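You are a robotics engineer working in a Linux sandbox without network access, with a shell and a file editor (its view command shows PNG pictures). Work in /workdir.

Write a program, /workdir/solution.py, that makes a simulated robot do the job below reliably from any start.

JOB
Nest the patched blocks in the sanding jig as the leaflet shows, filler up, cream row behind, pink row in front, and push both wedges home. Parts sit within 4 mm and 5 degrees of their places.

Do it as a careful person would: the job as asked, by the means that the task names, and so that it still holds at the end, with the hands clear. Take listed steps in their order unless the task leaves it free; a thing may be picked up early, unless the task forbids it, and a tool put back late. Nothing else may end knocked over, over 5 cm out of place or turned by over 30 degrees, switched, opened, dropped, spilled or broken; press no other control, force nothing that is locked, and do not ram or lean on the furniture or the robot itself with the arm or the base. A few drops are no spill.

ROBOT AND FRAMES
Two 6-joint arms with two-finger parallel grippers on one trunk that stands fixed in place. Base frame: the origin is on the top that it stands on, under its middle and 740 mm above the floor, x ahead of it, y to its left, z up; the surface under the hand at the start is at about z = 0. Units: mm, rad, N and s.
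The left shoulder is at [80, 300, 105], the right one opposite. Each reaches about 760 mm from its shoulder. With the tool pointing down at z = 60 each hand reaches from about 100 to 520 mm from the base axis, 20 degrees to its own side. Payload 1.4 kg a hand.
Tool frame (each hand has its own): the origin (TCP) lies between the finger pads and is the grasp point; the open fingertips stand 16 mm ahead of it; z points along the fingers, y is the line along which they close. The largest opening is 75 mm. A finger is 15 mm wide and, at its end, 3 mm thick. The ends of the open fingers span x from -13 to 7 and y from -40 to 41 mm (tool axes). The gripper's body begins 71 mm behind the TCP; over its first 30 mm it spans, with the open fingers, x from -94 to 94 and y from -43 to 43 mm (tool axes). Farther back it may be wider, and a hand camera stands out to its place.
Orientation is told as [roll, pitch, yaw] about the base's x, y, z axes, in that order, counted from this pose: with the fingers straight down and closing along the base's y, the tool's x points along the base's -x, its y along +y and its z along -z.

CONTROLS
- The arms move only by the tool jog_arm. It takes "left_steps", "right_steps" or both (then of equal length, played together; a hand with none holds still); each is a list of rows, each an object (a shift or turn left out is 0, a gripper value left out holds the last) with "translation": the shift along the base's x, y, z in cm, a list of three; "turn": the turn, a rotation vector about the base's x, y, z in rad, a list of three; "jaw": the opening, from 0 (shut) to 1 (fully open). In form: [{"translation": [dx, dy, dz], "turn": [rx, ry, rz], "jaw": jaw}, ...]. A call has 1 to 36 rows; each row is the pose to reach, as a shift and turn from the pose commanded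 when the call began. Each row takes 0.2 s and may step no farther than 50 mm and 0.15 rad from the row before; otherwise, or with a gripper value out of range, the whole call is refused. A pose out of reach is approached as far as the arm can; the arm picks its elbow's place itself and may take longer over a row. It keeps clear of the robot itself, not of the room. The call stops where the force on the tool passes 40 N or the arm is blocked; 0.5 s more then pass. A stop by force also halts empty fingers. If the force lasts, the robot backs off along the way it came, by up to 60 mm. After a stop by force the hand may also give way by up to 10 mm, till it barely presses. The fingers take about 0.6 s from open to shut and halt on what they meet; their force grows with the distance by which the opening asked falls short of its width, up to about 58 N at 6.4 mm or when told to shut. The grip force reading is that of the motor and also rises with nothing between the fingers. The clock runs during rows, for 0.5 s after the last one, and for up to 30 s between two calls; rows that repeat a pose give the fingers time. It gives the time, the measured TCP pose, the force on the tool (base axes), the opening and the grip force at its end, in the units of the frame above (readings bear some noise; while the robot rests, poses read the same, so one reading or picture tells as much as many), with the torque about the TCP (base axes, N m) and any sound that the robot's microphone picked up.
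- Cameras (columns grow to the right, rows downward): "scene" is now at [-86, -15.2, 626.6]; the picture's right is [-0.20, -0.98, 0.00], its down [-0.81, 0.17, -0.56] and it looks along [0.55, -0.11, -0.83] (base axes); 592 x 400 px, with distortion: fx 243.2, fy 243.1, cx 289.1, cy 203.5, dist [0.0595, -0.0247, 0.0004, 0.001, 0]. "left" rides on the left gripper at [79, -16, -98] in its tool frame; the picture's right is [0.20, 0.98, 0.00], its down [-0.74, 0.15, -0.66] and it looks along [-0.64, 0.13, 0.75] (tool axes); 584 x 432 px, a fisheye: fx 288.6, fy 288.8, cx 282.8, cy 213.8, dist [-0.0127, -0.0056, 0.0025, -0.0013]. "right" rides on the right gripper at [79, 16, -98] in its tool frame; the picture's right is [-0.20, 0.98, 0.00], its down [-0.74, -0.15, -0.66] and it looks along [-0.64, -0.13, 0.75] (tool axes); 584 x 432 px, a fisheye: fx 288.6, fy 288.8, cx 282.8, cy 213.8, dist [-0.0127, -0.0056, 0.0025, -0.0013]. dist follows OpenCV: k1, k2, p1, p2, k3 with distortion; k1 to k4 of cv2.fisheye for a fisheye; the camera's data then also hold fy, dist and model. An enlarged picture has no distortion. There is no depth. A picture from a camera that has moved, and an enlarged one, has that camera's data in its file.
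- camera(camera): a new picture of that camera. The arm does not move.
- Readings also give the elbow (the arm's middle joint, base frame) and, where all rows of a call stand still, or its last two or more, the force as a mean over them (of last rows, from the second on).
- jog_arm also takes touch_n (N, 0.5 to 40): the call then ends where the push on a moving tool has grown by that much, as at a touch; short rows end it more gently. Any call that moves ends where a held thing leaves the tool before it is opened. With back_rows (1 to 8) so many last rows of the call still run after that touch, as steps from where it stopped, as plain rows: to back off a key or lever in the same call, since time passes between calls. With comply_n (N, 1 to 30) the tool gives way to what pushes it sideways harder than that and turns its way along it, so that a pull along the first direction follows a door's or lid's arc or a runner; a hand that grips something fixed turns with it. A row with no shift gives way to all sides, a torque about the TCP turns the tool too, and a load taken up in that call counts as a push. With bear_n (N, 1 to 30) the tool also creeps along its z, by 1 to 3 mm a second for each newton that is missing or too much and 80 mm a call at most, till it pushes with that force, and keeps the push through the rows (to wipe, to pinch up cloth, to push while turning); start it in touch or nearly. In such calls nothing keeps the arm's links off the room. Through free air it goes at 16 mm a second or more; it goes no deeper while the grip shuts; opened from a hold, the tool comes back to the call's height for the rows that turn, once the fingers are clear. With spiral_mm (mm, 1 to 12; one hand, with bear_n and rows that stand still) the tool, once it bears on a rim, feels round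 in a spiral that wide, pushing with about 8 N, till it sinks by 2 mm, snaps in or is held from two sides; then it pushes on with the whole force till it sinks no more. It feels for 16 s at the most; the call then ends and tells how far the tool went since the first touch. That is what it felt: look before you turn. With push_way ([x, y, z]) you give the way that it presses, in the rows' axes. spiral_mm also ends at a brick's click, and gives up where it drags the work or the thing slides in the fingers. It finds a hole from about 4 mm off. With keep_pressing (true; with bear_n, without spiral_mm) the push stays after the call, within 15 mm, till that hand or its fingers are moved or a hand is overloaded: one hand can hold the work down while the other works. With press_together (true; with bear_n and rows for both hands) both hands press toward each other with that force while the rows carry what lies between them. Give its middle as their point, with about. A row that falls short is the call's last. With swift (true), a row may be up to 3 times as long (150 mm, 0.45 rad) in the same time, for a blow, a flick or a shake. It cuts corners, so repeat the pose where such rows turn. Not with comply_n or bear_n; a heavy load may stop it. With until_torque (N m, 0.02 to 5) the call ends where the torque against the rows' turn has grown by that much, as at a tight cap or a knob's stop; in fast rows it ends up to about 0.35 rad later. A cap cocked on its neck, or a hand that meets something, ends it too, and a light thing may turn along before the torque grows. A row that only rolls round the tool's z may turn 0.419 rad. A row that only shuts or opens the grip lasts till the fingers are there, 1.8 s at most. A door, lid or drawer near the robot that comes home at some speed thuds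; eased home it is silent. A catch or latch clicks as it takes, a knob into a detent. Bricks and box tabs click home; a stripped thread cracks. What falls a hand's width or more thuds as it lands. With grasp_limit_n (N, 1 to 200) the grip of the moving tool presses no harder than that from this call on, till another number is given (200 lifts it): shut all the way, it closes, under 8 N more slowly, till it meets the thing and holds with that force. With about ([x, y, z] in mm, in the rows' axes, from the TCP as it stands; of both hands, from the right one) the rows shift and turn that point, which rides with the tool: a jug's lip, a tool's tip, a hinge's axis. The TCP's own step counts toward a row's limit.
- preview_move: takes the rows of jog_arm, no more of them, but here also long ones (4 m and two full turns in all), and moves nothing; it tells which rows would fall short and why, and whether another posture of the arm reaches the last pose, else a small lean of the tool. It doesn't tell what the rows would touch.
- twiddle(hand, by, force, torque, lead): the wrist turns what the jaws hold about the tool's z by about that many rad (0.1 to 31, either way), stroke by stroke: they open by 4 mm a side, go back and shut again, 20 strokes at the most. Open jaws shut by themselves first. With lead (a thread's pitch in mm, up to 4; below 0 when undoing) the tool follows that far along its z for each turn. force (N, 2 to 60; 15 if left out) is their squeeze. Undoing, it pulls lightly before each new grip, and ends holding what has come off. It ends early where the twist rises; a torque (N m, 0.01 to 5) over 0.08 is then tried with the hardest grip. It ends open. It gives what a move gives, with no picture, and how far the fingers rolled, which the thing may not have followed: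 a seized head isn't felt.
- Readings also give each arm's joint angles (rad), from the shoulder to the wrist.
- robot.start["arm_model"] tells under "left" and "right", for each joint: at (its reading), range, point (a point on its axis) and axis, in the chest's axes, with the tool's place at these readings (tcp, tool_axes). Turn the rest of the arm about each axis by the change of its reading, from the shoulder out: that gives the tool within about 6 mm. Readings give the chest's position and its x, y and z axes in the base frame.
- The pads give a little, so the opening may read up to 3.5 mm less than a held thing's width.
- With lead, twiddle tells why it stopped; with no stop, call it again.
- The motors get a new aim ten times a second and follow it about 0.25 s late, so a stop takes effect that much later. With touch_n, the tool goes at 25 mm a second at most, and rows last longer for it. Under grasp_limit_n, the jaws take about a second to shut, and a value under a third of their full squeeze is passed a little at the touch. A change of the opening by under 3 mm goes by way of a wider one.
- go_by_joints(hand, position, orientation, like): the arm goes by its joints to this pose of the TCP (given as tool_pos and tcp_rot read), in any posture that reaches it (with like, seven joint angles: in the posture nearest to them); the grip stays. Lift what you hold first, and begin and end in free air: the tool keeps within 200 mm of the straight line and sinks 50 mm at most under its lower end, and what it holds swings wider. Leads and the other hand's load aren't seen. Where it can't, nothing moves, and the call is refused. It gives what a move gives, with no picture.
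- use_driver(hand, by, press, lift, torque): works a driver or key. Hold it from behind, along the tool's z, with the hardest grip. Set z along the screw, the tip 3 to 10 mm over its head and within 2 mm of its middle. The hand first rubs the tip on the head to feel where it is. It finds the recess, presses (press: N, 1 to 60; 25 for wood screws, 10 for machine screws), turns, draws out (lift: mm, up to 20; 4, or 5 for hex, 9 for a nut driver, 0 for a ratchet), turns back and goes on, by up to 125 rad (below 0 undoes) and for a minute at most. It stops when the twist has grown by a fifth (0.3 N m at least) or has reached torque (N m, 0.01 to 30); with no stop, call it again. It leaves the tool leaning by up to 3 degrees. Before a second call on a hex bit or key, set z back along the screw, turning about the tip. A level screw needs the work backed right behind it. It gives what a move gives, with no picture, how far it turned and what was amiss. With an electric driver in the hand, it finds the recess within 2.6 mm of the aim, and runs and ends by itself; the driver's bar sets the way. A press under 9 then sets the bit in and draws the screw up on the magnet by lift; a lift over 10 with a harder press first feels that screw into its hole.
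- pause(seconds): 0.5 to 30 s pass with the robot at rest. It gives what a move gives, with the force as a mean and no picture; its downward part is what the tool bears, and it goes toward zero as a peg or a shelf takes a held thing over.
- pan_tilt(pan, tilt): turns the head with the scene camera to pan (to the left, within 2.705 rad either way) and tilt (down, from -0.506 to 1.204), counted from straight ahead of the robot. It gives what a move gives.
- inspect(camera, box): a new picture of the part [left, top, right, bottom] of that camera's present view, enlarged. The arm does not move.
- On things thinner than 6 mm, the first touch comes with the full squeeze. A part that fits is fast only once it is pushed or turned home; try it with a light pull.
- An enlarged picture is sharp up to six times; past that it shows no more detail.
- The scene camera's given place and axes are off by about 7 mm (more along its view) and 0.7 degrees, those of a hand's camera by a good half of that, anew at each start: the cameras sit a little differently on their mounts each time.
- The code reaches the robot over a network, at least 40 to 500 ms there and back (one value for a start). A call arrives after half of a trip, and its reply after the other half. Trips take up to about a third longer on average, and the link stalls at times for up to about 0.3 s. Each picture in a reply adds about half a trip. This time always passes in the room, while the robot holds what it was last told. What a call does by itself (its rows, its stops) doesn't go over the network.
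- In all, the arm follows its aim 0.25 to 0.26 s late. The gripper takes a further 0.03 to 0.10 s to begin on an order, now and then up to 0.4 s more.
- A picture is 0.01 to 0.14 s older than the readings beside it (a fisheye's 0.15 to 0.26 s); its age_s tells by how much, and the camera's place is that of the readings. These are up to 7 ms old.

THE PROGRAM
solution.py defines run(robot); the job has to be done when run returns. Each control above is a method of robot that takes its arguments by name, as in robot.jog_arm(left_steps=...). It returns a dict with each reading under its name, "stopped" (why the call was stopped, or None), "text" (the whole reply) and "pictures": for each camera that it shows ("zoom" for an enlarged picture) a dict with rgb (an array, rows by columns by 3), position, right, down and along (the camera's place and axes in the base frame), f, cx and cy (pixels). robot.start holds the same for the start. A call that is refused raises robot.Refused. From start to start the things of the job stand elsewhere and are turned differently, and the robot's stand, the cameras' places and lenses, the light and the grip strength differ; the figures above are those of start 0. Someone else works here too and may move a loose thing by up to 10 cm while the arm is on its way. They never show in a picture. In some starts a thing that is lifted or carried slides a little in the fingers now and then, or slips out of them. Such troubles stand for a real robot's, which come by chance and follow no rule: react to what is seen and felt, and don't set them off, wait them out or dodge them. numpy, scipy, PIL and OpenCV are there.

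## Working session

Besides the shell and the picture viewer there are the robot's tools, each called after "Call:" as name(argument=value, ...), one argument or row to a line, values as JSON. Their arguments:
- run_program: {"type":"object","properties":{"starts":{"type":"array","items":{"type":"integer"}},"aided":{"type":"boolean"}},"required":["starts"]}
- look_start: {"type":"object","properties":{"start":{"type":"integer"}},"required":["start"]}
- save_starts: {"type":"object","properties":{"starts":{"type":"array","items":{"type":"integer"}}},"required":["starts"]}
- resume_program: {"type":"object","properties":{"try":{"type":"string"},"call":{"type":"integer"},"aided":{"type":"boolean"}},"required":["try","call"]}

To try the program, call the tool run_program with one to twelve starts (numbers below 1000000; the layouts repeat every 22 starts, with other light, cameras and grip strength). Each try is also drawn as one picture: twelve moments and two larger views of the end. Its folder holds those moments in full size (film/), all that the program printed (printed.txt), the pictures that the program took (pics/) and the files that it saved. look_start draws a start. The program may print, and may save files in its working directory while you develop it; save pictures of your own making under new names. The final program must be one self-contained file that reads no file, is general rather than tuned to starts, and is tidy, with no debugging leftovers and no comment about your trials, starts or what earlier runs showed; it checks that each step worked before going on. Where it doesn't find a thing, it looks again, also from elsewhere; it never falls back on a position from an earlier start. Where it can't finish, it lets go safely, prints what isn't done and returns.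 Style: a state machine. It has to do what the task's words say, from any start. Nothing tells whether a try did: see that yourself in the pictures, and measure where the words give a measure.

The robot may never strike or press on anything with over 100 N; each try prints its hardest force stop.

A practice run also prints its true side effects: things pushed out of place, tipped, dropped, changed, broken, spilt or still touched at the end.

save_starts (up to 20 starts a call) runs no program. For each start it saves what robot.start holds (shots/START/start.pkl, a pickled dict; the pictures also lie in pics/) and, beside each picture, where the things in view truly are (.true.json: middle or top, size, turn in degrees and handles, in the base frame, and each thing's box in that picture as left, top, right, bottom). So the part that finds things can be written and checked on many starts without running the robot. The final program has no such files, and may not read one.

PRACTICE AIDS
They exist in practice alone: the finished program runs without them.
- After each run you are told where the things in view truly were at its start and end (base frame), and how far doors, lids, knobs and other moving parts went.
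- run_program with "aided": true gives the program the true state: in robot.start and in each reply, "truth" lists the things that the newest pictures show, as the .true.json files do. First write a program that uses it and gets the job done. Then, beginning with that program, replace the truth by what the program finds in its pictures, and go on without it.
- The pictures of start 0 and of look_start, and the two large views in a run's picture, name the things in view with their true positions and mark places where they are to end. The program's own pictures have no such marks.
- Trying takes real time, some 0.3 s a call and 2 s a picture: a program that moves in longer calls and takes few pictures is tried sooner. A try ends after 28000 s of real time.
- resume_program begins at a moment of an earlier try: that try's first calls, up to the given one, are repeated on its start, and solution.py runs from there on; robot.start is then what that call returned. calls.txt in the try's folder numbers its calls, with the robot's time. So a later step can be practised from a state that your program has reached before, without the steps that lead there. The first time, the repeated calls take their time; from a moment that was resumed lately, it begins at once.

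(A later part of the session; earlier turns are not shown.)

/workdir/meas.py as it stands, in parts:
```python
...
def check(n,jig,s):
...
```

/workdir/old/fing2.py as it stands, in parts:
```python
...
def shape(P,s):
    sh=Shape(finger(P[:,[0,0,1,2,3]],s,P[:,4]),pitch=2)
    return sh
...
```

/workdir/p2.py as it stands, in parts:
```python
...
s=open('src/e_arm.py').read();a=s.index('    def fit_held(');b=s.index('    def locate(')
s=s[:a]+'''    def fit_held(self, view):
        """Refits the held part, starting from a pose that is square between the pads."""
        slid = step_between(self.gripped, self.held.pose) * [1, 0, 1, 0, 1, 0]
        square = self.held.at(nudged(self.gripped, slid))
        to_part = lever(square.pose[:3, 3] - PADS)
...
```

Call:
run_program(
  starts=[248,249,250,251,252,253,254,255,256,257,258,259],
)

```text
start 248: the program ran to its end; ended at 1007 s after 449 calls; force stops 0; side effects: none; picture: runs/032_start248/film.png
truly, at the start (base frame, mm): patched cream block middle [173.0, 227.0, 16.0], turned -76.0 degrees; patched cream block middle [169.0, -379.0, 16.0], turned 71.0 degrees; patched cream block middle [350.0, 349.0, 16.0], turned -123.0 degrees; patched cream block middle [344.0, -285.0, 16.0], turned -101.0 degrees; patched cream block middle [413.0, 243.0, 16.0], turned 86.0 degrees; patched cream block middle [484.0, -443.0, 16.0], turned -103.0 degrees; patched pink block middle [251.0, -367.0, 16.0], turned -106.0 degrees; patched pink block middle [256.0, 388.0, 16.0], turned 65.0 degrees; patched pink block middle [368.0, -445.0, 16.0], turned 38.0 degrees; patched pink block middle [244.0, 230.0, 16.0], turned 103.0 degrees; patched pink block middle [460.0, -276.0, 16.0],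 turned 73.0 degrees; patched pink block middle [441.0, 398.0, 16.0], turned -81.0 degrees; clamp bar middle [181.0, -60.0, 10.0], turned -99.0 degrees; clamp bar middle [266.0, -72.0, 10.0], turned -95.0 degrees; red wedge middle [572.0, 238.0, 12.0], turned -103.0 degrees; red wedge middle [594.0, -378.0, 12.0], turned 156.0 degrees
truly, at the end (base frame, mm): patched cream block middle [462.0, 36.0, 34.0], turned -90.0 degrees; patched cream block middle [462.0, -164.0, 34.0], turned -90.0 degrees; patched cream block middle [462.0, -13.0, 34.0], turned 90.0 degrees; patched cream block middle [462.0, -114.0, 34.0], turned 90.0 degrees; patched cream block middle [462.0, 85.0, 34.0], turned 90.0 degrees; patched cream block middle [462.0, -64.0, 34.0], turned -90.0 degrees; patched pink block middle [406.0, -63.0, 34.0], turned -90.0 degrees; patched pink block middle [406.0, 36.0, 34.0], turned -90.0 degrees; patched pink block middle [406.0, -165.0, 34.0], turned -90.0 degrees; patched pink block middle [406.0, -14.0, 34.0], turned 90.0 degrees; patched pink block middle [406.0, -116.0, 34.0], turned 90.0 degrees; patched pink block middle [406.0, 85.0, 34.0], turned 90.0 degrees; clamp bar middle [434.0, -40.0, 28.0], turned -90.0 degrees; clamp bar middle [378.0, -40.0, 28.0], turned -90.0 degrees; red wedge middle [349.0, -112.0, 30.0], turned -90.0 degrees; red wedge middle [349.0, 57.0, 30.0], turned -90.0 degrees
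trouble: the bar is not where it was
trouble: the left arm was stopped: stopped in row 8 (left hand): the held thing left the tool; the commanded pose is now the measured one
trouble: the right arm was stopped: stopped in row 11 (right hand): the held thing left the tool; the commanded pose is now the measured one
trouble: the right arm was stopped: stopped in row 8 (right hand): the held thing left the tool; the commanded pose is now the measured one
trouble: the left arm was stopped: stopped in row 9 (left hand): the held thing left the tool; the commanded pose is now the measured one
done: all parts sit in their places

start 249: the program ran to its end; ended at 873 s after 422 calls; force stops 0; side effects: none; picture: runs/032_start249/film.png
truly, at the start (base frame, mm): patched cream block middle [183.0, -74.0, 16.0], turned -78.0 degrees; patched cream block middle [184.0, -689.0, 16.0], turned 81.0 degrees; patched cream block middle [292.0, 97.0, 16.0], turned -119.0 degrees; patched cream block middle [300.0, -541.0, 16.0], turned -101.0 degrees; patched cream block middle [381.0, -28.0, 16.0], turned 111.0 degrees; patched cream block middle [420.0, -721.0, 16.0], turned -118.0 degrees; patched pink block middle [213.0, -568.0, 16.0], turned -114.0 degrees; patched pink block middle [175.0, 96.0, 16.0], turned 52.0 degrees; patched pink block middle [251.0, -689.0, 16.0], turned -81.0 degrees; patched pink block middle [276.0, -19.0, 16.0], turned 110.0 degrees; patched pink block middle [494.0, -440.0, 16.0], turned 75.0 degrees; patched pink block middle [435.0, 132.0, 16.0], turned 163.0 degrees; clamp bar middle [48.0, -549.0, 10.0], turned 68.0 degrees; clamp bar middle [208.0, -332.0, 10.0], turned -90.0 degrees; red wedge middle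 [457.0, -3.0, 12.0], turned -99.0 degrees; red wedge middle [571.0, -563.0, 12.0], turned -127.0 degrees
truly, at the end (base frame, mm): patched cream block middle [412.0, -415.0, 34.0], turned -90.0 degrees; patched cream block middle [412.0, -366.0, 34.0], turned 90.0 degrees; patched cream block middle [412.0, -214.0, 34.0], turned -90.0 degrees; patched cream block middle [412.0, -317.0, 34.0], turned -90.0 degrees; patched cream block middle [412.0, -165.0, 34.0], turned 90.0 degrees; patched cream block middle [412.0, -265.0, 34.0], turned 90.0 degrees; patched pink block middle [356.0, -366.0, 34.0], turned 90.0 degrees; patched pink block middle [356.0, -415.0, 34.0], turned -90.0 degrees; patched pink block middle [356.0, -264.0, 34.0], turned 90.0 degrees; patched pink block middle [356.0, -215.0, 34.0], turned -90.0 degrees; patched pink block middle [356.0, -316.0, 34.0], turned -90.0 degrees; patched pink block middle [356.0, -166.0, 34.0], turned 90.0 degrees; clamp bar middle [384.0, -291.0, 28.0], turned 90.0 degrees; clamp bar middle [328.0, -289.0, 28.0], turned -90.0 degrees; red wedge middle [299.0, -192.0, 30.0], turned -90.0 degrees; red wedge middle [299.0, -362.0, 30.0], turned -90.0 degrees
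trouble: the bar is not where it was
done: all parts sit in their places

start 250: the program ran to its end; ended at 668 s after 350 calls; force stops 0; side effects: none; picture: runs/032_start250/film.png
truly, at the start (base frame, mm): patched cream block middle [194.0, 394.0, 16.0], turned -113.0 degrees; patched cream block middle [237.0, -217.0, 16.0], turned 94.0 degrees; patched cream block middle [325.0, 560.0, 16.0], turned -109.0 degrees; patched cream block middle [342.0, -82.0, 16.0], turned -68.0 degrees; patched cream block middle [421.0, 403.0, 16.0], turned 103.0 degrees; patched cream block middle [496.0, -252.0, 16.0], turned -78.0 degrees; patched pink block middle [160.0, -91.0, 16.0], turned 154.0 degrees; patched pink block middle [172.0, 533.0, 16.0], turned 49.0 degrees; patched pink block middle [319.0, -217.0, 16.0], turned -62.0 degrees; patched pink block middle [324.0, 407.0, 16.0], turned 81.0 degrees; patched pink block middle [465.0, -136.0, 16.0], turned 88.0 degrees; patched pink block middle [461.0, 590.0, 16.0], turned -3.0 degrees; clamp bar middle [204.0, 157.0, 10.0], turned 87.0 degrees; clamp bar middle [267.0, 142.0, 10.0], turned -94.0 degrees; red wedge middle [509.0, 458.0, 12.0], turned -65.0 degrees; red wedge middle [548.0, -72.0, 12.0], turned -104.0 degrees
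truly, at the end (base frame, mm): patched cream block middle [462.0, 133.0, 34.0], turned -90.0 degrees; patched cream block middle [462.0, 84.0, 34.0], turned 90.0 degrees; patched cream block middle [462.0, 285.0, 34.0], turned 90.0 degrees; patched cream block middle [462.0, 235.0, 34.0], turned -90.0 degrees; patched cream block middle [462.0, 184.0, 34.0], turned 90.0 degrees; patched cream block middle [462.0, 35.0, 34.0], turned -90.0 degrees; patched pink block middle [406.0, 285.0, 34.0], turned 90.0 degrees; patched pink block middle [406.0, 236.0, 34.0], turned -90.0 degrees; patched pink block middle [406.0, 35.0, 34.0], turned -90.0 degrees; patched pink block middle [406.0, 186.0, 34.0], turned 90.0 degrees; patched pink block middle [406.0, 84.0, 34.0], turned 90.0 degrees; patched pink block middle [406.0, 135.0, 34.0], turned -90.0 degrees; clamp bar middle [434.0, 161.0, 28.0], turned -90.0 degrees; clamp bar middle [378.0, 161.0, 28.0], turned -90.0 degrees; red wedge middle [349.0, 258.0, 30.0], turned -90.0 degrees; red wedge middle [349.0, 87.0, 30.0], turned -90.0 degrees
trouble: the left arm was stopped: stopped in row 8 (left hand): the held thing left the tool; the commanded pose is now the measured one
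done: all parts sit in their places

start 251: the program ran to its end; ended at 879 s after 419 calls; force stops 0; side effects: none; picture: runs/032_start251/film.png
truly, at the start (base frame, mm): patched cream block middle [156.0, 255.0, 16.0], turned -86.0 degrees; patched cream block middle [231.0, -324.0, 16.0], turned 67.0 degrees; patched cream block middle [253.0, 325.0, 16.0], turned -104.0 degrees; patched cream block middle [347.0, -209.0, 16.0], turned -65.0 degrees; patched cream block middle [429.0, 307.0, 16.0], turned 81.0 degrees; patched cream block middle [521.0, -259.0, 16.0], turned -79.0 degrees; patched pink block middle [227.0, -197.0, 16.0], turned -107.0 degrees; patched pink block middle [151.0, 434.0, 16.0], turned 99.0 degrees; patched pink block middle [306.0, -358.0, 16.0], turned -78.0 degrees; patched pink block middle [348.0, 307.0, 16.0], turned 123.0 degrees; patched pink block middle [456.0, -206.0, 16.0], turned 85.0 degrees; patched pink block middle [500.0, 469.0, 16.0], turned -77.0 degrees; clamp bar middle [234.0, 42.0, 10.0], turned -85.0 degrees; clamp bar middle [152.0, -143.0, 10.0], turned -88.0 degrees; red wedge middle [515.0, 293.0, 12.0], turned -74.0 degrees; red wedge middle [529.0, -114.0, 12.0], turned -95.0 degrees
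truly, at the end (base frame, mm): patched cream block middle [462.0, 33.0, 34.0], turned -90.0 degrees; patched cream block middle [462.0, -65.0, 34.0], turned -90.0 degrees; patched cream block middle [462.0, 184.0, 34.0], turned 90.0 degrees; patched cream block middle [462.0, -16.0, 34.0], turned 90.0 degrees; patched cream block middle [462.0, 135.0, 34.0], turned -90.0 degrees; patched cream block middle [462.0, 83.0, 34.0], turned 90.0 degrees; patched pink block middle [406.0, 34.0, 34.0], turned -90.0 degrees; patched pink block middle [406.0, 135.0, 34.0], turned -90.0 degrees; patched pink block middle [406.0, -16.0, 34.0], turned 90.0 degrees; patched pink block middle [406.0, 86.0, 34.0], turned 90.0 degrees; patched pink block middle [406.0, -65.0, 34.0], turned -90.0 degrees; patched pink block middle [406.0, 184.0, 34.0], turned 90.0 degrees; clamp bar middle [378.0, 60.0, 28.0], turned -90.0 degrees; clamp bar middle [434.0, 60.0, 28.0], turned -90.0 degrees; red wedge middle [349.0, 158.0, 30.0], turned -90.0 degrees; red wedge middle [349.0, -13.0, 30.0], turned -90.0 degrees
done: all parts sit in their places

start 252: the program ran to its end; ended at 1143 s after 659 calls; force stops 0; side effects: none; picture: runs/032_start252/film.png
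truly, at the start (base frame, mm): patched cream block middle [230.0, 176.0, 16.0], turned -46.0 degrees; patched cream block middle [149.0, -488.0, 16.0], turned 84.0 degrees; patched cream block middle [362.0, 332.0, 16.0], turned -110.0 degrees; patched cream block middle [319.0, -326.0, 16.0], turned 75.0 degrees; patched cream block middle [419.0, 184.0, 16.0], turned 111.0 degrees; patched cream block middle [429.0, -491.0, 16.0], turned -79.0 degrees; patched pink block middle [209.0, -345.0, 16.0], turned -35.0 degrees; patched pink block middle [210.0, 301.0, 16.0], turned 150.0 degrees; patched pink block middle [286.0, -456.0, 16.0], turned -60.0 degrees; patched pink block middle [337.0, 157.0, 16.0], turned 96.0 degrees; patched pink block middle [399.0, -331.0, 16.0], turned 81.0 degrees; patched pink block middle [502.0, 341.0, 16.0], turned -109.0 degrees; clamp bar middle [92.0, -11.0, 10.0], turned 94.0 degrees; clamp bar middle [208.0, -116.0, 10.0], turned -73.0 degrees; red wedge middle [532.0, 192.0, 12.0], turned -106.0 degrees; red wedge middle [534.0, -368.0, 12.0], turned -71.0 degrees
truly, at the end (base frame, mm): patched cream block middle [462.0, -14.0, 34.0], turned -90.0 degrees; patched cream block middle [462.0, -165.0, 34.0], turned 90.0 degrees; patched cream block middle [462.0, 35.0, 34.0], turned 90.0 degrees; patched cream block middle [462.0, -116.0, 34.0], turned -90.0 degrees; patched cream block middle [462.0, -65.0, 34.0], turned 90.0 degrees; patched cream block middle [462.0, -215.0, 34.0], turned -90.0 degrees; patched pink block middle [406.0, -117.0, 34.0], turned -90.0 degrees; patched pink block middle [406.0, -63.0, 34.0], turned 90.0 degrees; patched pink block middle [406.0, -215.0, 34.0], turned -90.0 degrees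; patched pink block middle [406.0, -166.0, 34.0], turned 90.0 degrees; patched pink block middle [406.0, -14.0, 34.0], turned -90.0 degrees; patched pink block middle [406.0, 35.0, 34.0], turned 90.0 degrees; clamp bar middle [378.0, -91.0, 28.0], turned 90.0 degrees; clamp bar middle [434.0, -90.0, 28.0], turned -90.0 degrees; red wedge middle [349.0, -162.0, 30.0], turned -90.0 degrees; red wedge middle [349.0, 7.0, 30.0], turned -90.0 degrees
trouble: the pink block is not where it was
trouble: the right arm doesn't reach
trouble: the right arm doesn't reach
trouble: the left arm was stopped: stopped in row 9 (left hand): the held thing left the tool; the commanded pose is now the measured one
trouble: the front bar doesn't go in
done: all parts sit in their places

start 253: the program ran to its end; ended at 736 s after 375 calls; force stops 0; side effects: none; picture: runs/032_start253/film.png
truly, at the start (base frame, mm): patched cream block middle [217.0, 544.0, 16.0], turned -88.0 degrees; patched cream block middle [230.0, -147.0, 16.0], turned 53.0 degrees; patched cream block middle [314.0, 666.0, 16.0], turned -103.0 degrees; patched cream block middle [339.0, 5.0, 16.0], turned -67.0 degrees; patched cream block middle [435.0, 548.0, 16.0], turned 80.0 degrees; patched cream block middle [456.0, -127.0, 16.0], turned -91.0 degrees; patched pink block middle [134.0, 62.0, 16.0], turned 179.0 degrees; patched pink block middle [222.0, 650.0, 16.0], turned 120.0 degrees; patched pink block middle [355.0, -164.0, 16.0], turned -30.0 degrees; patched pink block middle [315.0, 543.0, 16.0], turned 127.0 degrees; patched pink block middle [416.0, -10.0, 16.0], turned 77.0 degrees; patched pink block middle [442.0, 691.0, 16.0], turned 14.0 degrees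; clamp bar middle [132.0, 451.0, 10.0], turned 91.0 degrees; clamp bar middle [231.0, 258.0, 10.0], turned -99.0 degrees; red wedge middle [547.0, 545.0, 12.0], turned -126.0 degrees; red wedge middle [491.0, -18.0, 12.0], turned -92.0 degrees
truly, at the end (base frame, mm): patched cream block middle [462.0, 135.0, 34.0], turned -90.0 degrees; patched cream block middle [462.0, 184.0, 34.0], turned 90.0 degrees; patched cream block middle [462.0, 335.0, 34.0], turned -90.0 degrees; patched cream block middle [462.0, 233.0, 34.0], turned -90.0 degrees; patched cream block middle [462.0, 385.0, 34.0], turned 90.0 degrees; patched cream block middle [462.0, 283.0, 34.0], turned 90.0 degrees; patched pink block middle [406.0, 234.0, 34.0], turned -90.0 degrees; patched pink block middle [406.0, 284.0, 34.0], turned 90.0 degrees; patched pink block middle [406.0, 135.0, 34.0], turned -90.0 degrees; patched pink block middle [406.0, 335.0, 34.0], turned -90.0 degrees; patched pink block middle [406.0, 184.0, 34.0], turned 90.0 degrees; patched pink block middle [406.0, 385.0, 34.0], turned 90.0 degrees; clamp bar middle [434.0, 261.0, 28.0], turned 90.0 degrees; clamp bar middle [378.0, 261.0, 28.0], turned -90.0 degrees; red wedge middle [349.0, 358.0, 30.0], turned -90.0 degrees; red wedge middle [349.0, 187.0, 30.0], turned -90.0 degrees
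trouble: the left arm was stopped: stopped in row 8 (left hand): the held thing left the tool; the commanded pose is now the measured one
trouble: the cream block is not where it was
done: all parts sit in their places

start 254: the program ran to its end; ended at 723 s after 372 calls; force stops 0; side effects: none; picture: runs/032_start254/film.png
truly, at the start (base frame, mm): patched cream block middle [210.0, 316.0, 16.0], turned -65.0 degrees; patched cream block middle [222.0, -354.0, 16.0], turned 55.0 degrees; patched cream block middle [360.0, 502.0, 16.0], turned -91.0 degrees; patched cream block middle [355.0, -224.0, 16.0], turned -73.0 degrees; patched cream block middle [409.0, 313.0, 16.0], turned 94.0 degrees; patched cream block middle [441.0, -375.0, 16.0], turned -89.0 degrees; patched pink block middle [201.0, -234.0, 16.0], turned -102.0 degrees; patched pink block middle [197.0, 466.0, 16.0], turned 96.0 degrees; patched pink block middle [331.0, -359.0, 16.0], turned -66.0 degrees; patched pink block middle [344.0, 310.0, 16.0], turned 88.0 degrees; patched pink block middle [429.0, -205.0, 16.0], turned 106.0 degrees; patched pink block middle [497.0, 458.0, 16.0], turned -46.0 degrees; clamp bar middle [198.0, 77.0, 10.0], turned -90.0 degrees; clamp bar middle [260.0, 24.0, 10.0], turned -98.0 degrees; red wedge middle [516.0, 334.0, 12.0], turned -90.0 degrees; red wedge middle [507.0, -187.0, 12.0], turned -80.0 degrees
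truly, at the end (base frame, mm): patched cream block middle [462.0, 185.0, 34.0], turned 90.0 degrees; patched cream block middle [462.0, -65.0, 34.0], turned -90.0 degrees; patched cream block middle [462.0, 85.0, 34.0], turned 90.0 degrees; patched cream block middle [462.0, -16.0, 34.0], turned 90.0 degrees; patched cream block middle [462.0, 135.0, 34.0], turned -90.0 degrees; patched cream block middle [462.0, 36.0, 34.0], turned -90.0 degrees; patched pink block middle [406.0, 38.0, 34.0], turned -90.0 degrees; patched pink block middle [406.0, 185.0, 34.0], turned 90.0 degrees; patched pink block middle [406.0, -16.0, 34.0], turned 90.0 degrees; patched pink block middle [406.0, 87.0, 34.0], turned 90.0 degrees; patched pink block middle [406.0, -65.0, 34.0], turned -90.0 degrees; patched pink block middle [406.0, 136.0, 34.0], turned -90.0 degrees; clamp bar middle [378.0, 61.0, 28.0], turned -90.0 degrees; clamp bar middle [434.0, 60.0, 28.0], turned -90.0 degrees; red wedge middle [349.0, 158.0, 30.0], turned -90.0 degrees; red wedge middle [349.0, -13.0, 30.0], turned -90.0 degrees
trouble: the right arm was stopped: stopped in row 8 (right hand): the held thing left the tool; the commanded pose is now the measured one
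trouble: the pink block has slid too far in the fingers
done: all parts sit in their places

start 255: the program ran to its end; ended at 778 s after 364 calls; force stops 0; side effects: none; picture: runs/032_start255/film.png
truly, at the start (base frame, mm): patched cream block middle [255.0, 143.0, 16.0], turned -75.0 degrees; patched cream block middle [241.0, -529.0, 16.0], turned 63.0 degrees; patched cream block middle [336.0, 247.0, 16.0], turned -120.0 degrees; patched cream block middle [344.0, -406.0, 16.0], turned -80.0 degrees; patched cream block middle [428.0, 128.0, 16.0], turned 86.0 degrees; patched cream block middle [455.0, -541.0, 16.0], turned -81.0 degrees; patched pink block middle [196.0, -422.0, 16.0], turned -109.0 degrees; patched pink block middle [244.0, 282.0, 16.0], turned 110.0 degrees; patched pink block middle [340.0, -536.0, 16.0], turned 140.0 degrees; patched pink block middle [337.0, 134.0, 16.0], turned 115.0 degrees; patched pink block middle [406.0, -410.0, 16.0], turned 85.0 degrees; patched pink block middle [454.0, 284.0, 16.0], turned -101.0 degrees; clamp bar middle [152.0, -76.0, 10.0], turned 103.0 degrees; clamp bar middle [240.0, -115.0, 10.0], turned -92.0 degrees; red wedge middle [517.0, 127.0, 12.0], turned 142.0 degrees; red wedge middle [517.0, -406.0, 12.0], turned -65.0 degrees
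truly, at the end (base frame, mm): patched cream block middle [462.0, -64.0, 34.0], turned -90.0 degrees; patched cream block middle [462.0, -265.0, 34.0], turned -90.0 degrees; patched cream block middle [462.0, -15.0, 34.0], turned 90.0 degrees; patched cream block middle [462.0, -167.0, 34.0], turned -90.0 degrees; patched cream block middle [462.0, -116.0, 34.0], turned 90.0 degrees; patched cream block middle [462.0, -216.0, 34.0], turned 90.0 degrees; patched pink block middle [406.0, -265.0, 34.0], turned -90.0 degrees; patched pink block middle [406.0, -15.0, 34.0], turned 90.0 degrees; patched pink block middle [406.0, -215.0, 34.0], turned 90.0 degrees; patched pink block middle [406.0, -115.0, 34.0], turned 90.0 degrees; patched pink block middle [406.0, -166.0, 34.0], turned -90.0 degrees; patched pink block middle [406.0, -66.0, 34.0], turned -90.0 degrees; clamp bar middle [434.0, -141.0, 28.0], turned 90.0 degrees; clamp bar middle [378.0, -140.0, 28.0], turned -90.0 degrees; red wedge middle [349.0, -43.0, 30.0], turned -90.0 degrees; red wedge middle [349.0, -212.0, 30.0], turned -90.0 degrees
done: all parts sit in their places

start 256: the program ran to its end; ended at 860 s after 457 calls; force stops 0; side effects: none; picture: runs/032_start256/film.png
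truly, at the start (base frame, mm): patched cream block middle [264.0, 529.0, 16.0], turned -99.0 degrees; patched cream block middle [126.0, -105.0, 16.0], turned 44.0 degrees; patched cream block middle [330.0, 674.0, 16.0], turned -116.0 degrees; patched cream block middle [337.0, 10.0, 16.0], turned -75.0 degrees; patched cream block middle [448.0, 526.0, 16.0], turned 102.0 degrees; patched cream block middle [509.0, -155.0, 16.0], turned 160.0 degrees; patched pink block middle [251.0, 8.0, 16.0], turned 83.0 degrees; patched pink block middle [231.0, 684.0, 16.0], turned 78.0 degrees; patched pink block middle [291.0, -164.0, 16.0], turned -46.0 degrees; patched pink block middle [331.0, 553.0, 16.0], turned -102.0 degrees; patched pink block middle [420.0, 1.0, 16.0], turned 96.0 degrees; patched pink block middle [439.0, 633.0, 16.0], turned 46.0 degrees; clamp bar middle [180.0, 223.0, 10.0], turned -84.0 degrees; clamp bar middle [241.0, 249.0, 10.0], turned -91.0 degrees; red wedge middle [537.0, 565.0, 12.0], turned -110.0 degrees; red wedge middle [555.0, -27.0, 12.0], turned -62.0 degrees
truly, at the end (base frame, mm): patched cream block middle [462.0, 234.0, 34.0], turned -90.0 degrees; patched cream block middle [462.0, 185.0, 34.0], turned 90.0 degrees; patched cream block middle [462.0, 336.0, 34.0], turned -90.0 degrees; patched cream block middle [462.0, 136.0, 34.0], turned -90.0 degrees; patched cream block middle [462.0, 385.0, 34.0], turned 90.0 degrees; patched cream block middle [462.0, 283.0, 34.0], turned 90.0 degrees; patched pink block middle [406.0, 385.0, 34.0], turned 90.0 degrees; patched pink block middle [406.0, 237.0, 34.0], turned -90.0 degrees; patched pink block middle [406.0, 135.0, 34.0], turned -90.0 degrees; patched pink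 block middle [406.0, 336.0, 34.0], turned -90.0 degrees; patched pink block middle [406.0, 184.0, 34.0], turned 90.0 degrees; patched pink block middle [406.0, 286.0, 34.0], turned 90.0 degrees; clamp bar middle [378.0, 261.0, 28.0], turned 90.0 degrees; clamp bar middle [434.0, 260.0, 28.0], turned 90.0 degrees; red wedge middle [349.0, 358.0, 30.0], turned -90.0 degrees; red wedge middle [349.0, 188.0, 30.0], turned -90.0 degrees
trouble: the left arm was stopped: stopped in row 11 (left hand): the held thing left the tool; the commanded pose is now the measured one
trouble: the left arm was stopped: stopped in row 8 (left hand): the held thing left the tool; the commanded pose is now the measured one
trouble: the left arm was stopped: stopped in row 11 (left hand): the held thing left the tool; the commanded pose is now the measured one
done: all parts sit in their places

start 257: the program ran to its end; ended at 1418 s after 720 calls; force stops 0; side effects: none; picture: runs/032_start257/film.png
truly, at the start (base frame, mm): patched cream block middle [474.0, 445.0, 16.0], turned 36.0 degrees; patched cream block middle [89.0, 70.0, 16.0], turned 57.0 degrees; patched cream block middle [229.0, -51.0, 16.0], turned -124.0 degrees; patched cream block middle [666.0, 289.0, 16.0], turned 54.0 degrees; patched cream block middle [260.0, -223.0, 16.0], turned -156.0 degrees; patched pink block middle [138.0, 3.0, 16.0], turned -151.0 degrees; patched pink block middle [613.0, 496.0, 16.0], turned 73.0 degrees; patched pink block middle [70.0, -86.0, 16.0], turned -112.0 degrees; patched pink block middle [648.0, 373.0, 16.0], turned 50.0 degrees; patched pink block middle [343.0, -131.0, 16.0], turned -152.0 degrees; patched pink block middle [790.0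, 376.0, 16.0], turned -133.0 degrees; clamp bar middle [247.0, 310.0, 10.0], turned 33.0 degrees; clamp bar middle [306.0, 222.0, 10.0], turned -131.0 degrees; red wedge middle [771.0, 228.0, 12.0], turned -111.0 degrees; red wedge middle [396.0, -238.0, 12.0], turned 72.0 degrees; leaflet middle [671.0, -108.0, 133.0], turned -131.0 degrees
truly, at the end (base frame, mm): patched cream block middle [456.0, 15.0, 34.0], turned 45.0 degrees; patched cream block middle [564.0, 122.0, 34.0], turned -135.0 degrees; patched cream block middle [493.0, 52.0, 34.0], turned -135.0 degrees; patched cream block middle [599.0, 157.0, 34.0], turned 45.0 degrees; patched cream block middle [529.0, 88.0, 34.0], turned 45.0 degrees; patched cream block middle [422.0, -19.0, 34.0], turned -135.0 degrees; patched pink block middle [489.0, 127.0, 34.0], turned 45.0 degrees; patched pink block middle [417.0, 55.0, 34.0], turned 45.0 degrees; patched pink block middle [453.0, 91.0, 34.0], turned -135.0 degrees; patched pink block middle [559.0, 196.0, 34.0], turned 45.0 degrees; patched pink block middle [382.0, 21.0, 34.0], turned -135.0 degrees; patched pink block middle [524.0, 162.0, 34.0], turned -135.0 degrees; clamp bar middle [451.0, 128.0, 28.0], turned -135.0 degrees; clamp bar middle [491.0, 89.0, 28.0], turned -135.0 degrees; red wedge middle [378.0, 97.0, 31.0], turned -135.0 degrees; red wedge middle [499.0, 218.0, 30.0], turned -135.0 degrees
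trouble: the head's camera doesn't show the bar in the fingers
done: all parts sit in their places

start 258: the program ran to its end; ended at 1514 s after 756 calls; force stops 0; side effects: none; picture: runs/032_start258/film.png
truly, at the start (base frame, mm): patched cream block middle [526.0, 422.0, 16.0], turned -126.0 degrees; patched cream block middle [48.0, -82.0, 16.0], turned 44.0 degrees; patched cream block middle [742.0, 461.0, 16.0], turned -149.0 degrees; patched cream block middle [232.0, -38.0, 16.0], turned -120.0 degrees; patched cream block middle [685.0, 305.0, 16.0], turned 61.0 degrees; patched cream block middle [325.0, -251.0, 16.0], turned -39.0 degrees; patched pink block middle [132.0, -4.0, 16.0], turned -131.0 degrees; patched pink block middle [633.0, 518.0, 16.0], turned 72.0 degrees; patched pink block middle [182.0, -147.0, 16.0], turned -69.0 degrees; patched pink block middle [599.0, 331.0, 16.0], turned 51.0 degrees; patched pink block middle [335.0, -138.0, 16.0], turned 54.0 degrees; patched pink block middle [829.0, 353.0, 16.0], turned 148.0 degrees; clamp bar middle [329.0, 259.0, 10.0], turned -136.0 degrees; clamp bar middle [257.0, 336.0, 10.0], turned -139.0 degrees; red wedge middle [727.0, 186.0, 12.0], turned -109.0 degrees; red wedge middle [402.0, -179.0, 12.0], turned -137.0 degrees
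truly, at the end (base frame, mm): patched cream block middle [494.0, 52.0, 34.0], turned -135.0 degrees; patched cream block middle [564.0, 123.0, 34.0], turned -135.0 degrees; patched cream block middle [422.0, -19.0, 34.0], turned -135.0 degrees; patched cream block middle [599.0, 157.0, 34.0], turned 45.0 degrees; patched cream block middle [529.0, 88.0, 34.0], turned 45.0 degrees; patched cream block middle [457.0, 16.0, 34.0], turned 45.0 degrees; patched pink block middle [489.0, 127.0, 34.0], turned 45.0 degrees; patched pink block middle [559.0, 197.0, 34.0], turned 45.0 degrees; patched pink block middle [383.0, 21.0, 34.0], turned -135.0 degrees; patched pink block middle [453.0, 91.0, 34.0], turned -135.0 degrees; patched pink block middle [418.0, 55.0, 34.0], turned 45.0 degrees; patched pink block middle [525.0, 163.0, 34.0], turned -135.0 degrees; clamp bar middle [490.0, 89.0, 28.0], turned 45.0 degrees; clamp bar middle [451.0, 129.0, 28.0], turned 45.0 degrees; red wedge middle [500.0, 218.0, 30.0], turned -135.0 degrees; red wedge middle [380.0, 98.0, 30.0], turned -135.0 degrees
trouble: the left arm was stopped: stopped in row 9 (left hand): the held thing left the tool; the commanded pose is now the measured one
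trouble: the left arm was stopped: stopped in row 7 (left hand): the held thing left the tool; the commanded pose is now the measured one
trouble: the left arm was stopped: stopped in row 11 (left hand): the held thing left the tool; the commanded pose is now the measured one
done: all parts sit in their places

start 259: the program ran to its end; ended at 856 s after 351 calls; force stops 0; side effects: none; picture: runs/032_start259/film.png
truly, at the start (base frame, mm): patched cream block middle [244.0, 327.0, 16.0], turned -52.0 degrees; patched cream block middle [217.0, -316.0, 16.0], turned 19.0 degrees; patched cream block middle [337.0, 457.0, 16.0], turned 179.0 degrees; patched cream block middle [337.0, -196.0, 16.0], turned -76.0 degrees; patched cream block middle [446.0, 342.0, 16.0], turned -117.0 degrees; patched cream block middle [428.0, -319.0, 16.0], turned -97.0 degrees; patched pink block middle [202.0, -225.0, 16.0], turned -93.0 degrees; patched pink block middle [174.0, 447.0, 16.0], turned 175.0 degrees; patched pink block middle [335.0, -365.0, 16.0], turned -44.0 degrees; patched pink block middle [344.0, 295.0, 16.0], turned 118.0 degrees; patched pink block middle [418.0, -201.0, 16.0], turned 92.0 degrees; patched pink block middle [481.0, 446.0, 16.0], turned -6.0 degrees; clamp bar middle [166.0, 18.0, 10.0], turned -105.0 degrees; clamp bar middle [251.0, 73.0, 10.0], turned -90.0 degrees; red wedge middle [547.0, 343.0, 12.0], turned -85.0 degrees; red wedge middle [520.0, -153.0, 12.0], turned -75.0 degrees
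truly, at the end (base frame, mm): patched cream block middle [462.0, 184.0, 34.0], turned 90.0 degrees; patched cream block middle [462.0, 34.0, 34.0], turned -90.0 degrees; patched cream block middle [462.0, 134.0, 34.0], turned -90.0 degrees; patched cream block middle [462.0, -16.0, 34.0], turned 90.0 degrees; patched cream block middle [462.0, 83.0, 34.0], turned 90.0 degrees; patched cream block middle [462.0, -65.0, 34.0], turned -90.0 degrees; patched pink block middle [406.0, 36.0, 34.0], turned -90.0 degrees; patched pink block middle [406.0, 184.0, 34.0], turned 90.0 degrees; patched pink block middle [406.0, -15.0, 34.0], turned 90.0 degrees; patched pink block middle [406.0, 86.0, 34.0], turned 90.0 degrees; patched pink block middle [406.0, -64.0, 34.0], turned -90.0 degrees; patched pink block middle [406.0, 135.0, 34.0], turned -90.0 degrees; clamp bar middle [434.0, 60.0, 28.0], turned -90.0 degrees; clamp bar middle [378.0, 60.0, 28.0], turned -90.0 degrees; red wedge middle [349.0, 158.0, 30.0], turned -90.0 degrees; red wedge middle [349.0, -13.0, 30.0], turned -90.0 degrees
done: all parts sit in their places
```

```bash
cd /workdir && cmp solution.py old/final_032.py && echo same && cat meas.py | head -80 && ls && wc solution.py
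```

```text
same
import numpy as np
# true end poses as told by run_program: (x, y, yaw) cream, pink, bars, wedges
R={
212:((480,260,0),"462 235 -90,462 336 -90,462 184 90,462 135 -90,462 385 90,462 285 90;406 285 90,406 235 -90,406 135 -90,406 335 -90,406 184 90,406 385 90;378 261 90,434 260 90;349 358 -90,349 188 -90"),
213:(None,"564 123 -135,457 15 45,599 158 45,492 51 -135,529 88 45,422 -19 -135;490 128 45,455 93 -135,418 56 45,560 197 45,382 21 -135,525 163 -135;451 129 -135,491 90 45;379 97 -135,500 218 -135"),
214:(None,"564 123 -135,457 15 45,494 53 -135,422 -19 -135,599 158 45,530 88 45;489 127 45,418 56 45,383 21 -135,559 197 45,453 91 -135,524 162 -135;451 129 45,490 89 45;379 98 -135,499 218 -135"),
215:((480,60,0),"462 184 90,462 35 -90,462 135 -90,462 -14 90,462 84 90,462 -64 -90;406 36 -90,406 185 90,406 -14 90,406 87 90,406 -65 -90,406 136 -90;434 60 -90,378 60 -90;349 158 -90,349 -13 -90"),
216:((480,-40,0),"462 -65 -90,462 -114 90,462 34 -90,462 -165 -90,462 83 90,462 -16 90;406 -165 -90,406 36 -90,406 -116 90,406 85 90,406 -65 -90,406 -13 90;434 -40 90,378 -40 90;349 -113 -90,349 57 -90"),
217:(None,"550 -108 135,584 -143 -45,443 -1 -45,514 -73 -45,408 33 135,479 -38 135;438 -76 135,474 -112 -45,545 -183 -45,368 -6 135,511 -148 135,403 -41 -45;436 -114 135,477 -75 135;348 -66 -45,468 -186 -45"),
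218:((480,-90,0),"462 -14 -90,462 -165 90,462 35 90,462 -116 -90,462 -67 90,462 -214 -90;406 -117 -90,406 -64 90,406 -166 90,406 35 90,406 -215 -90,406 -15 -90;378 -90 -90,434 -90 -90;349 8 -90,349 -162 -90"),
219:((480,60,0),"462 185 90,462 -15 90,462 136 -90,462 34 -90,462 83 90,462 -64 -90;406 33 -90,406 136 -90,406 -16 90,406 185 90,406 -65 -90,406 87 90;434 59 -90,378 60 -90;349 158 -90,349 -13 -90"),
220:((480,-40,0),"462 34 -90,462 -114 90,462 83 90,462 -165 -90,462 -16 90,462 -65 -90;406 -165 -90,406 -66 -90,406 -116 90,406 35 -90,406 -14 90,406 85 90;378 -40 -90,434 -39 -90;349 -112 -90,349 57 -90"),
221:((480,-40,0),"462 35 -90,462 -15 90,462 84 90,462 -165 -90,462 -66 -90,462 -115 90;406 -63 -90,406 36 -90,406 -116 90,406 -13 90,406 -165 -90,406 85 90;378 -41 -90,434 -39 -90;349 56 -90,349 -113 -90"),
222:((480,160,0),"462 236 -90,462 85 90,462 285 90,462 134 -90,462 183 90,462 36 -90;406 35 -90,406 135 -90,406 84 90,406 235 -90,406 185 90,406 285 90;434 161 90,378 160 -90;349 258 -90,349 87 -90"),
223:((480,60,0),"462 185 90,462 -16 90,462 83 90,462 -65 -90,462 135 -90,462 33 -90;406 87 90,406 36 -90,406 -14 90,406 136 -90,406 -65 -90,406 185 90;378 60 90,434 61 -90;349 -13 -90,349 158 -90")}
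P=[[(-18,124.25-49.7*k,-90 if k%2 else 90) for k in range(6)],[(-74,124.25-49.7*k,-90 if k%2 else 90) for k in range(6)],[(-46,0,90),(-102,0,90)],[(-131,95,-90),(-131,-75,-90)]]
def check(n,jig,s):
    G=[np.array([list(map(float,p.split())) for p in g.split(',')]) for g in s.split(';')]
    yaw=G[3][0,2]+90;c,sn=np.cos(np.radians(yaw)),np.sin(np.radians(yaw));M=np.array([[c,-sn],[sn,c]])
    o=np.array(jig[:2]) if jig else np.vstack(G[:3])[:,:2].mean(0)-M@np.vstack(P[:3])[:,:2].mean(0)
    out=[]
    for k,(g,p) in enumerate(zip(G,P)):
        p=np.array(p);l=(g[:,:2]-o)@M;d=np.linalg.norm(l[:,None]-p[:,:2],axis=2);m=d.argmin(1);assert len(set(m))==len(m)
        per=180 if k==2 else 360
        out.append((round(float(d.min(1).max()),1),float(np.abs((g[:,2]-yaw-p[m,2]+per/2)%per-per/2).max())))
    print(n,out,'wedge along',np.round(l[:,1]-p[m,1],1))
if __name__=='__main__':
    for n,(jig,s) in R.items(): check(n,jig,s)
back0.pkl
build.py
chk.py
data0.py
devbase.py
devhead.py
dv.py
ed.py
ed1.py
ends
kin.py
kin0.py
lay
mc
mc_a.txt
mc_b.txt
meas.py
meas2.py
mont.py
old
p1.py
p2.py
p3.py
p4.py
p5.py
p6.py
pics
runs
sh
shots
solution.py
src
st
start0
sub.py
t0.py
t_a.py
t_aim.py
t_back.py
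t_back2.py
t_back3.py
t_canput.py
t_dead.py
t_drop.py
t_ends.py
t_endsdump.py
t_fshow.py
t_heldb.py
t_helddump.py
t_jig.py
t_jig2.py
t_kin.py
t_lag.py
t_lays.py
t_len.py
t_len2.py
t_len3.py
t_lendump.py
t_loc.py
t_locb.py
t_locdump.py
t_mast.py
t_mast2.py
t_mast3.py
t_mast4.py
t_mc.py
t_mc2.py
t_mklay.py
t_noway.py
t_over.py
t_over2.py
t_plan.py
t_probe.py
t_probe2.py
t_prof.py
t_reach.py
t_rep.py
t_route.py
t_seat.py
t_sh.py
t_sh0.py
t_sh1.py
t_sh2.py
t_short.py
t_show.py
t_slow.py
t_state.py
t_stop.py
t_strk.py
t_stroke.py
t_stuck.py
t_sv.py
t_sv1.py
t_top.py
t_under.py
t_unl.py
t_wide.py
t_x.py
t_y.py
tr.py
v
vis0.py
  2538  15374 125998 solution.py
```

```bash
cd /workdir && python3 -c "
import meas
meas.check(257,None,'456 15 45,564 122 -135,493 52 -135,599 157 45,529 88 45,422 -19 -135;489 127 45,417 55 45,453 91 -135,559 196 45,382 21 -135,524 162 -135;451 128 -135,491 89 -135;378 97 -135,499 218 -135')
meas.check(258,None,'494 52 -135,564 123 -135,422 -19 -135,599 157 45,529 88 45,457 16 45;489 127 45,559 197 45,383 21 -135,453 91 -135,418 55 45,525 163 -135;490 89 45,451 129 45;500 218 -135,380 98 -135')
"; ls runs | tail -14; ls runs/032_start257 runs/032_start257/film; cat runs/032_start257/printed.txt; cat runs/032_start252/printed.txt
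```

```text
257 [(2.2, 0.0), (1.5, 0.0), (0.5, 0.0), (2.3, 0.0)] wedge along [1.1 2.2]
258 [(1.2, 0.0), (1.7, 0.0), (0.9, 0.0), (2.8, 0.0)] wedge along [2.5 2.8]
031_start226
031_start9
032_start248
032_start249
032_start250
032_start251
032_start252
032_start253
032_start254
032_start255
032_start256
032_start257
032_start258
032_start259
runs/032_start257:
calls.txt
film
film.png
pics
printed.txt
solution.py

runs/032_start257/film:
00_0s.png
01_59s.png
02_119s.png
03_175s.png
04_264s.png
05_379s.png
06_499s.png
07_621s.png
08_771s.png
09_954s.png
10_1182s.png
11_1418s.png
trouble: the head's camera doesn't show the bar in the fingers
done: all parts sit in their places
trouble: the pink block is not where it was
trouble: the right arm doesn't reach
trouble: the right arm doesn't reach
trouble: the left arm was stopped: stopped in row 9 (left hand): the held thing left the tool; the commanded pose is now the measured one
trouble: the front bar doesn't go in
done: all parts sit in their places
```

View /workdir/runs/032_start257/film.png

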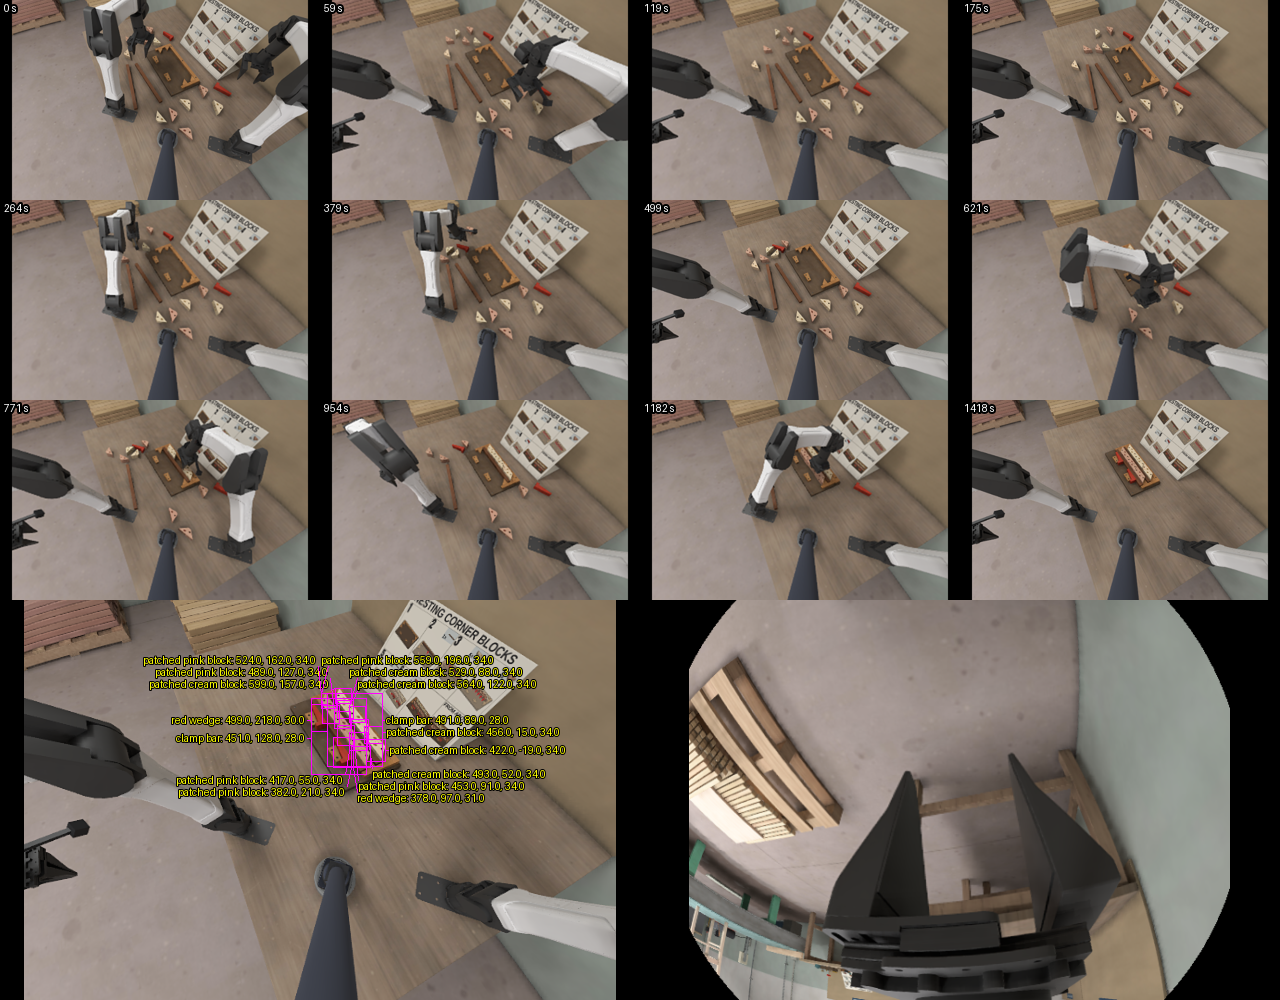

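View /workdir/runs/032_start252/film.png

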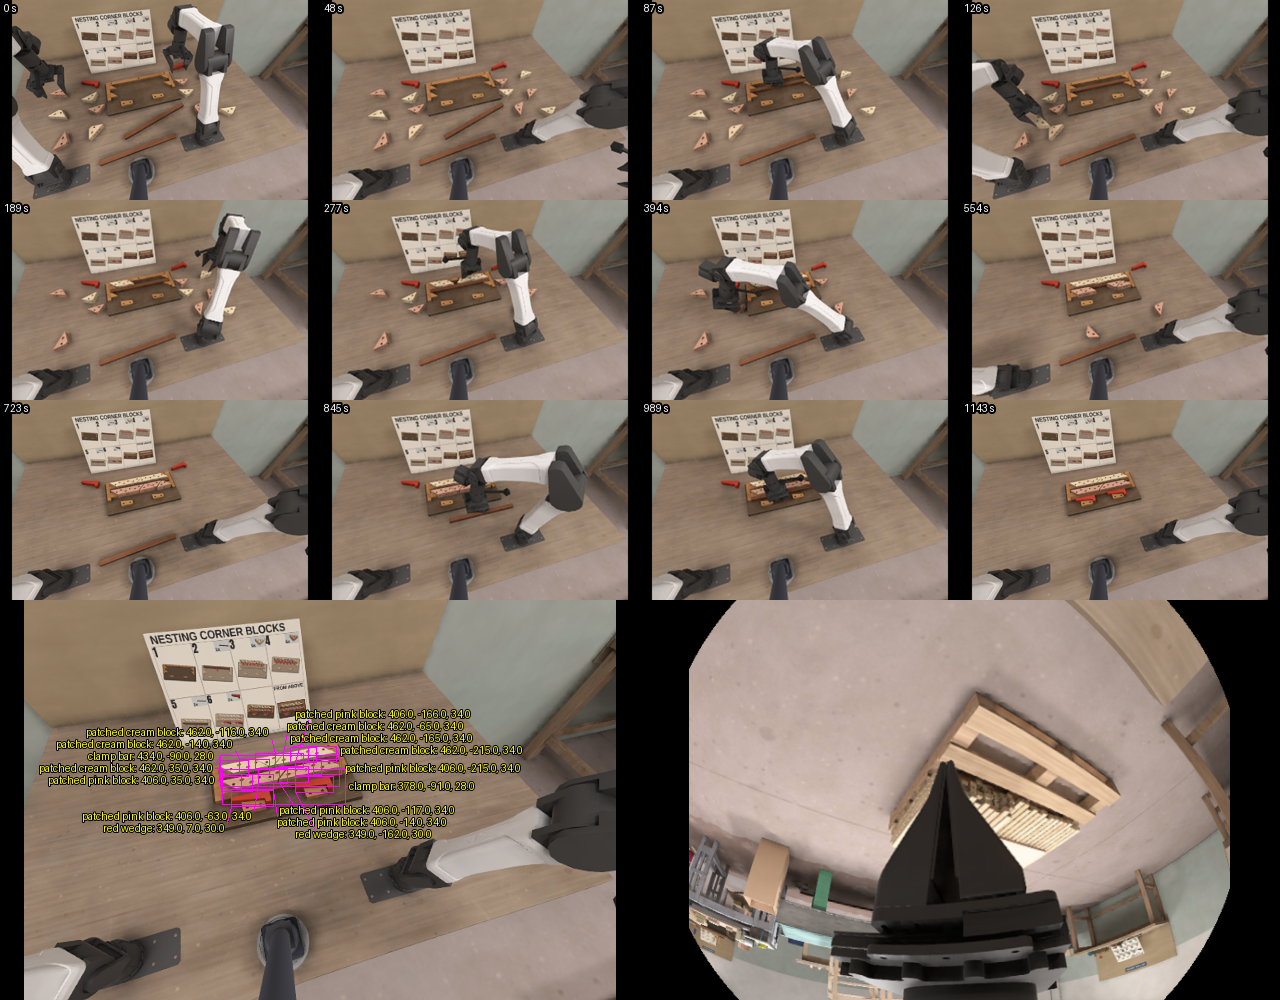

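```bash
cd /workdir && cat > t_last.py <<'E'
import sys,glob,cv2,numpy as np
ims=[]
for d in sorted(glob.glob('runs/%s_start*'%sys.argv[1])):
    f=sorted(glob.glob(d+'/pics/*zoom*.png'),key=lambda s:int(s.split('/')[-1].split('_')[0]))
    if not f: f=sorted(glob.glob(d+'/pics/*zoom*.jpg'),key=lambda s:int(s.split('/')[-1].split('_')[0]))
    im=cv2.imread(f[-1]);print(f[-1],im.shape)
    im=cv2.resize(im,(520,int(520*im.shape[0]/im.shape[1])))
    c=np.zeros((400,520,3),np.uint8);h=min(400,im.shape[0]);c[:h]=im[:h]
    cv2.putText(c,d[-3:],(5,20),0,.7,(0,255,255),2);ims.append(c)
while len(ims)%3: ims.append(ims[0]*0)
cv2.imwrite('v/a.png',np.vstack([np.hstack(ims[i:i+3]) for i in range(0,len(ims),3)]))
E
ls runs/032_start257/pics | tail -5; tail -5 runs/032_start257/calls.txt | cut -c1-200; python3 t_last.py 032
```

```text
772_left.png
774_zoom.json
774_zoom.png
775_zoom.json
775_zoom.png
716 1410.6 s jog_arm
717 1410.6 s camera
718 1418.0 s jog_arm
719 1418.1 s inspect
720 1418.2 s inspect
runs/032_start248/pics/495_zoom.png (399, 592, 3)
runs/032_start249/pics/470_zoom.png (399, 592, 3)
runs/032_start250/pics/394_zoom.png (399, 592, 3)
runs/032_start251/pics/468_zoom.png (399, 592, 3)
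runs/032_start252/pics/707_zoom.png (399, 592, 3)
runs/032_start253/pics/419_zoom.png (399, 592, 3)
runs/032_start254/pics/418_zoom.png (399, 592, 3)
runs/032_start255/pics/411_zoom.png (399, 592, 3)
runs/032_start256/pics/501_zoom.png (399, 592, 3)
runs/032_start257/pics/775_zoom.png (399, 592, 3)
runs/032_start258/pics/807_zoom.png (399, 592, 3)
runs/032_start259/pics/399_zoom.png (399, 592, 3)
```

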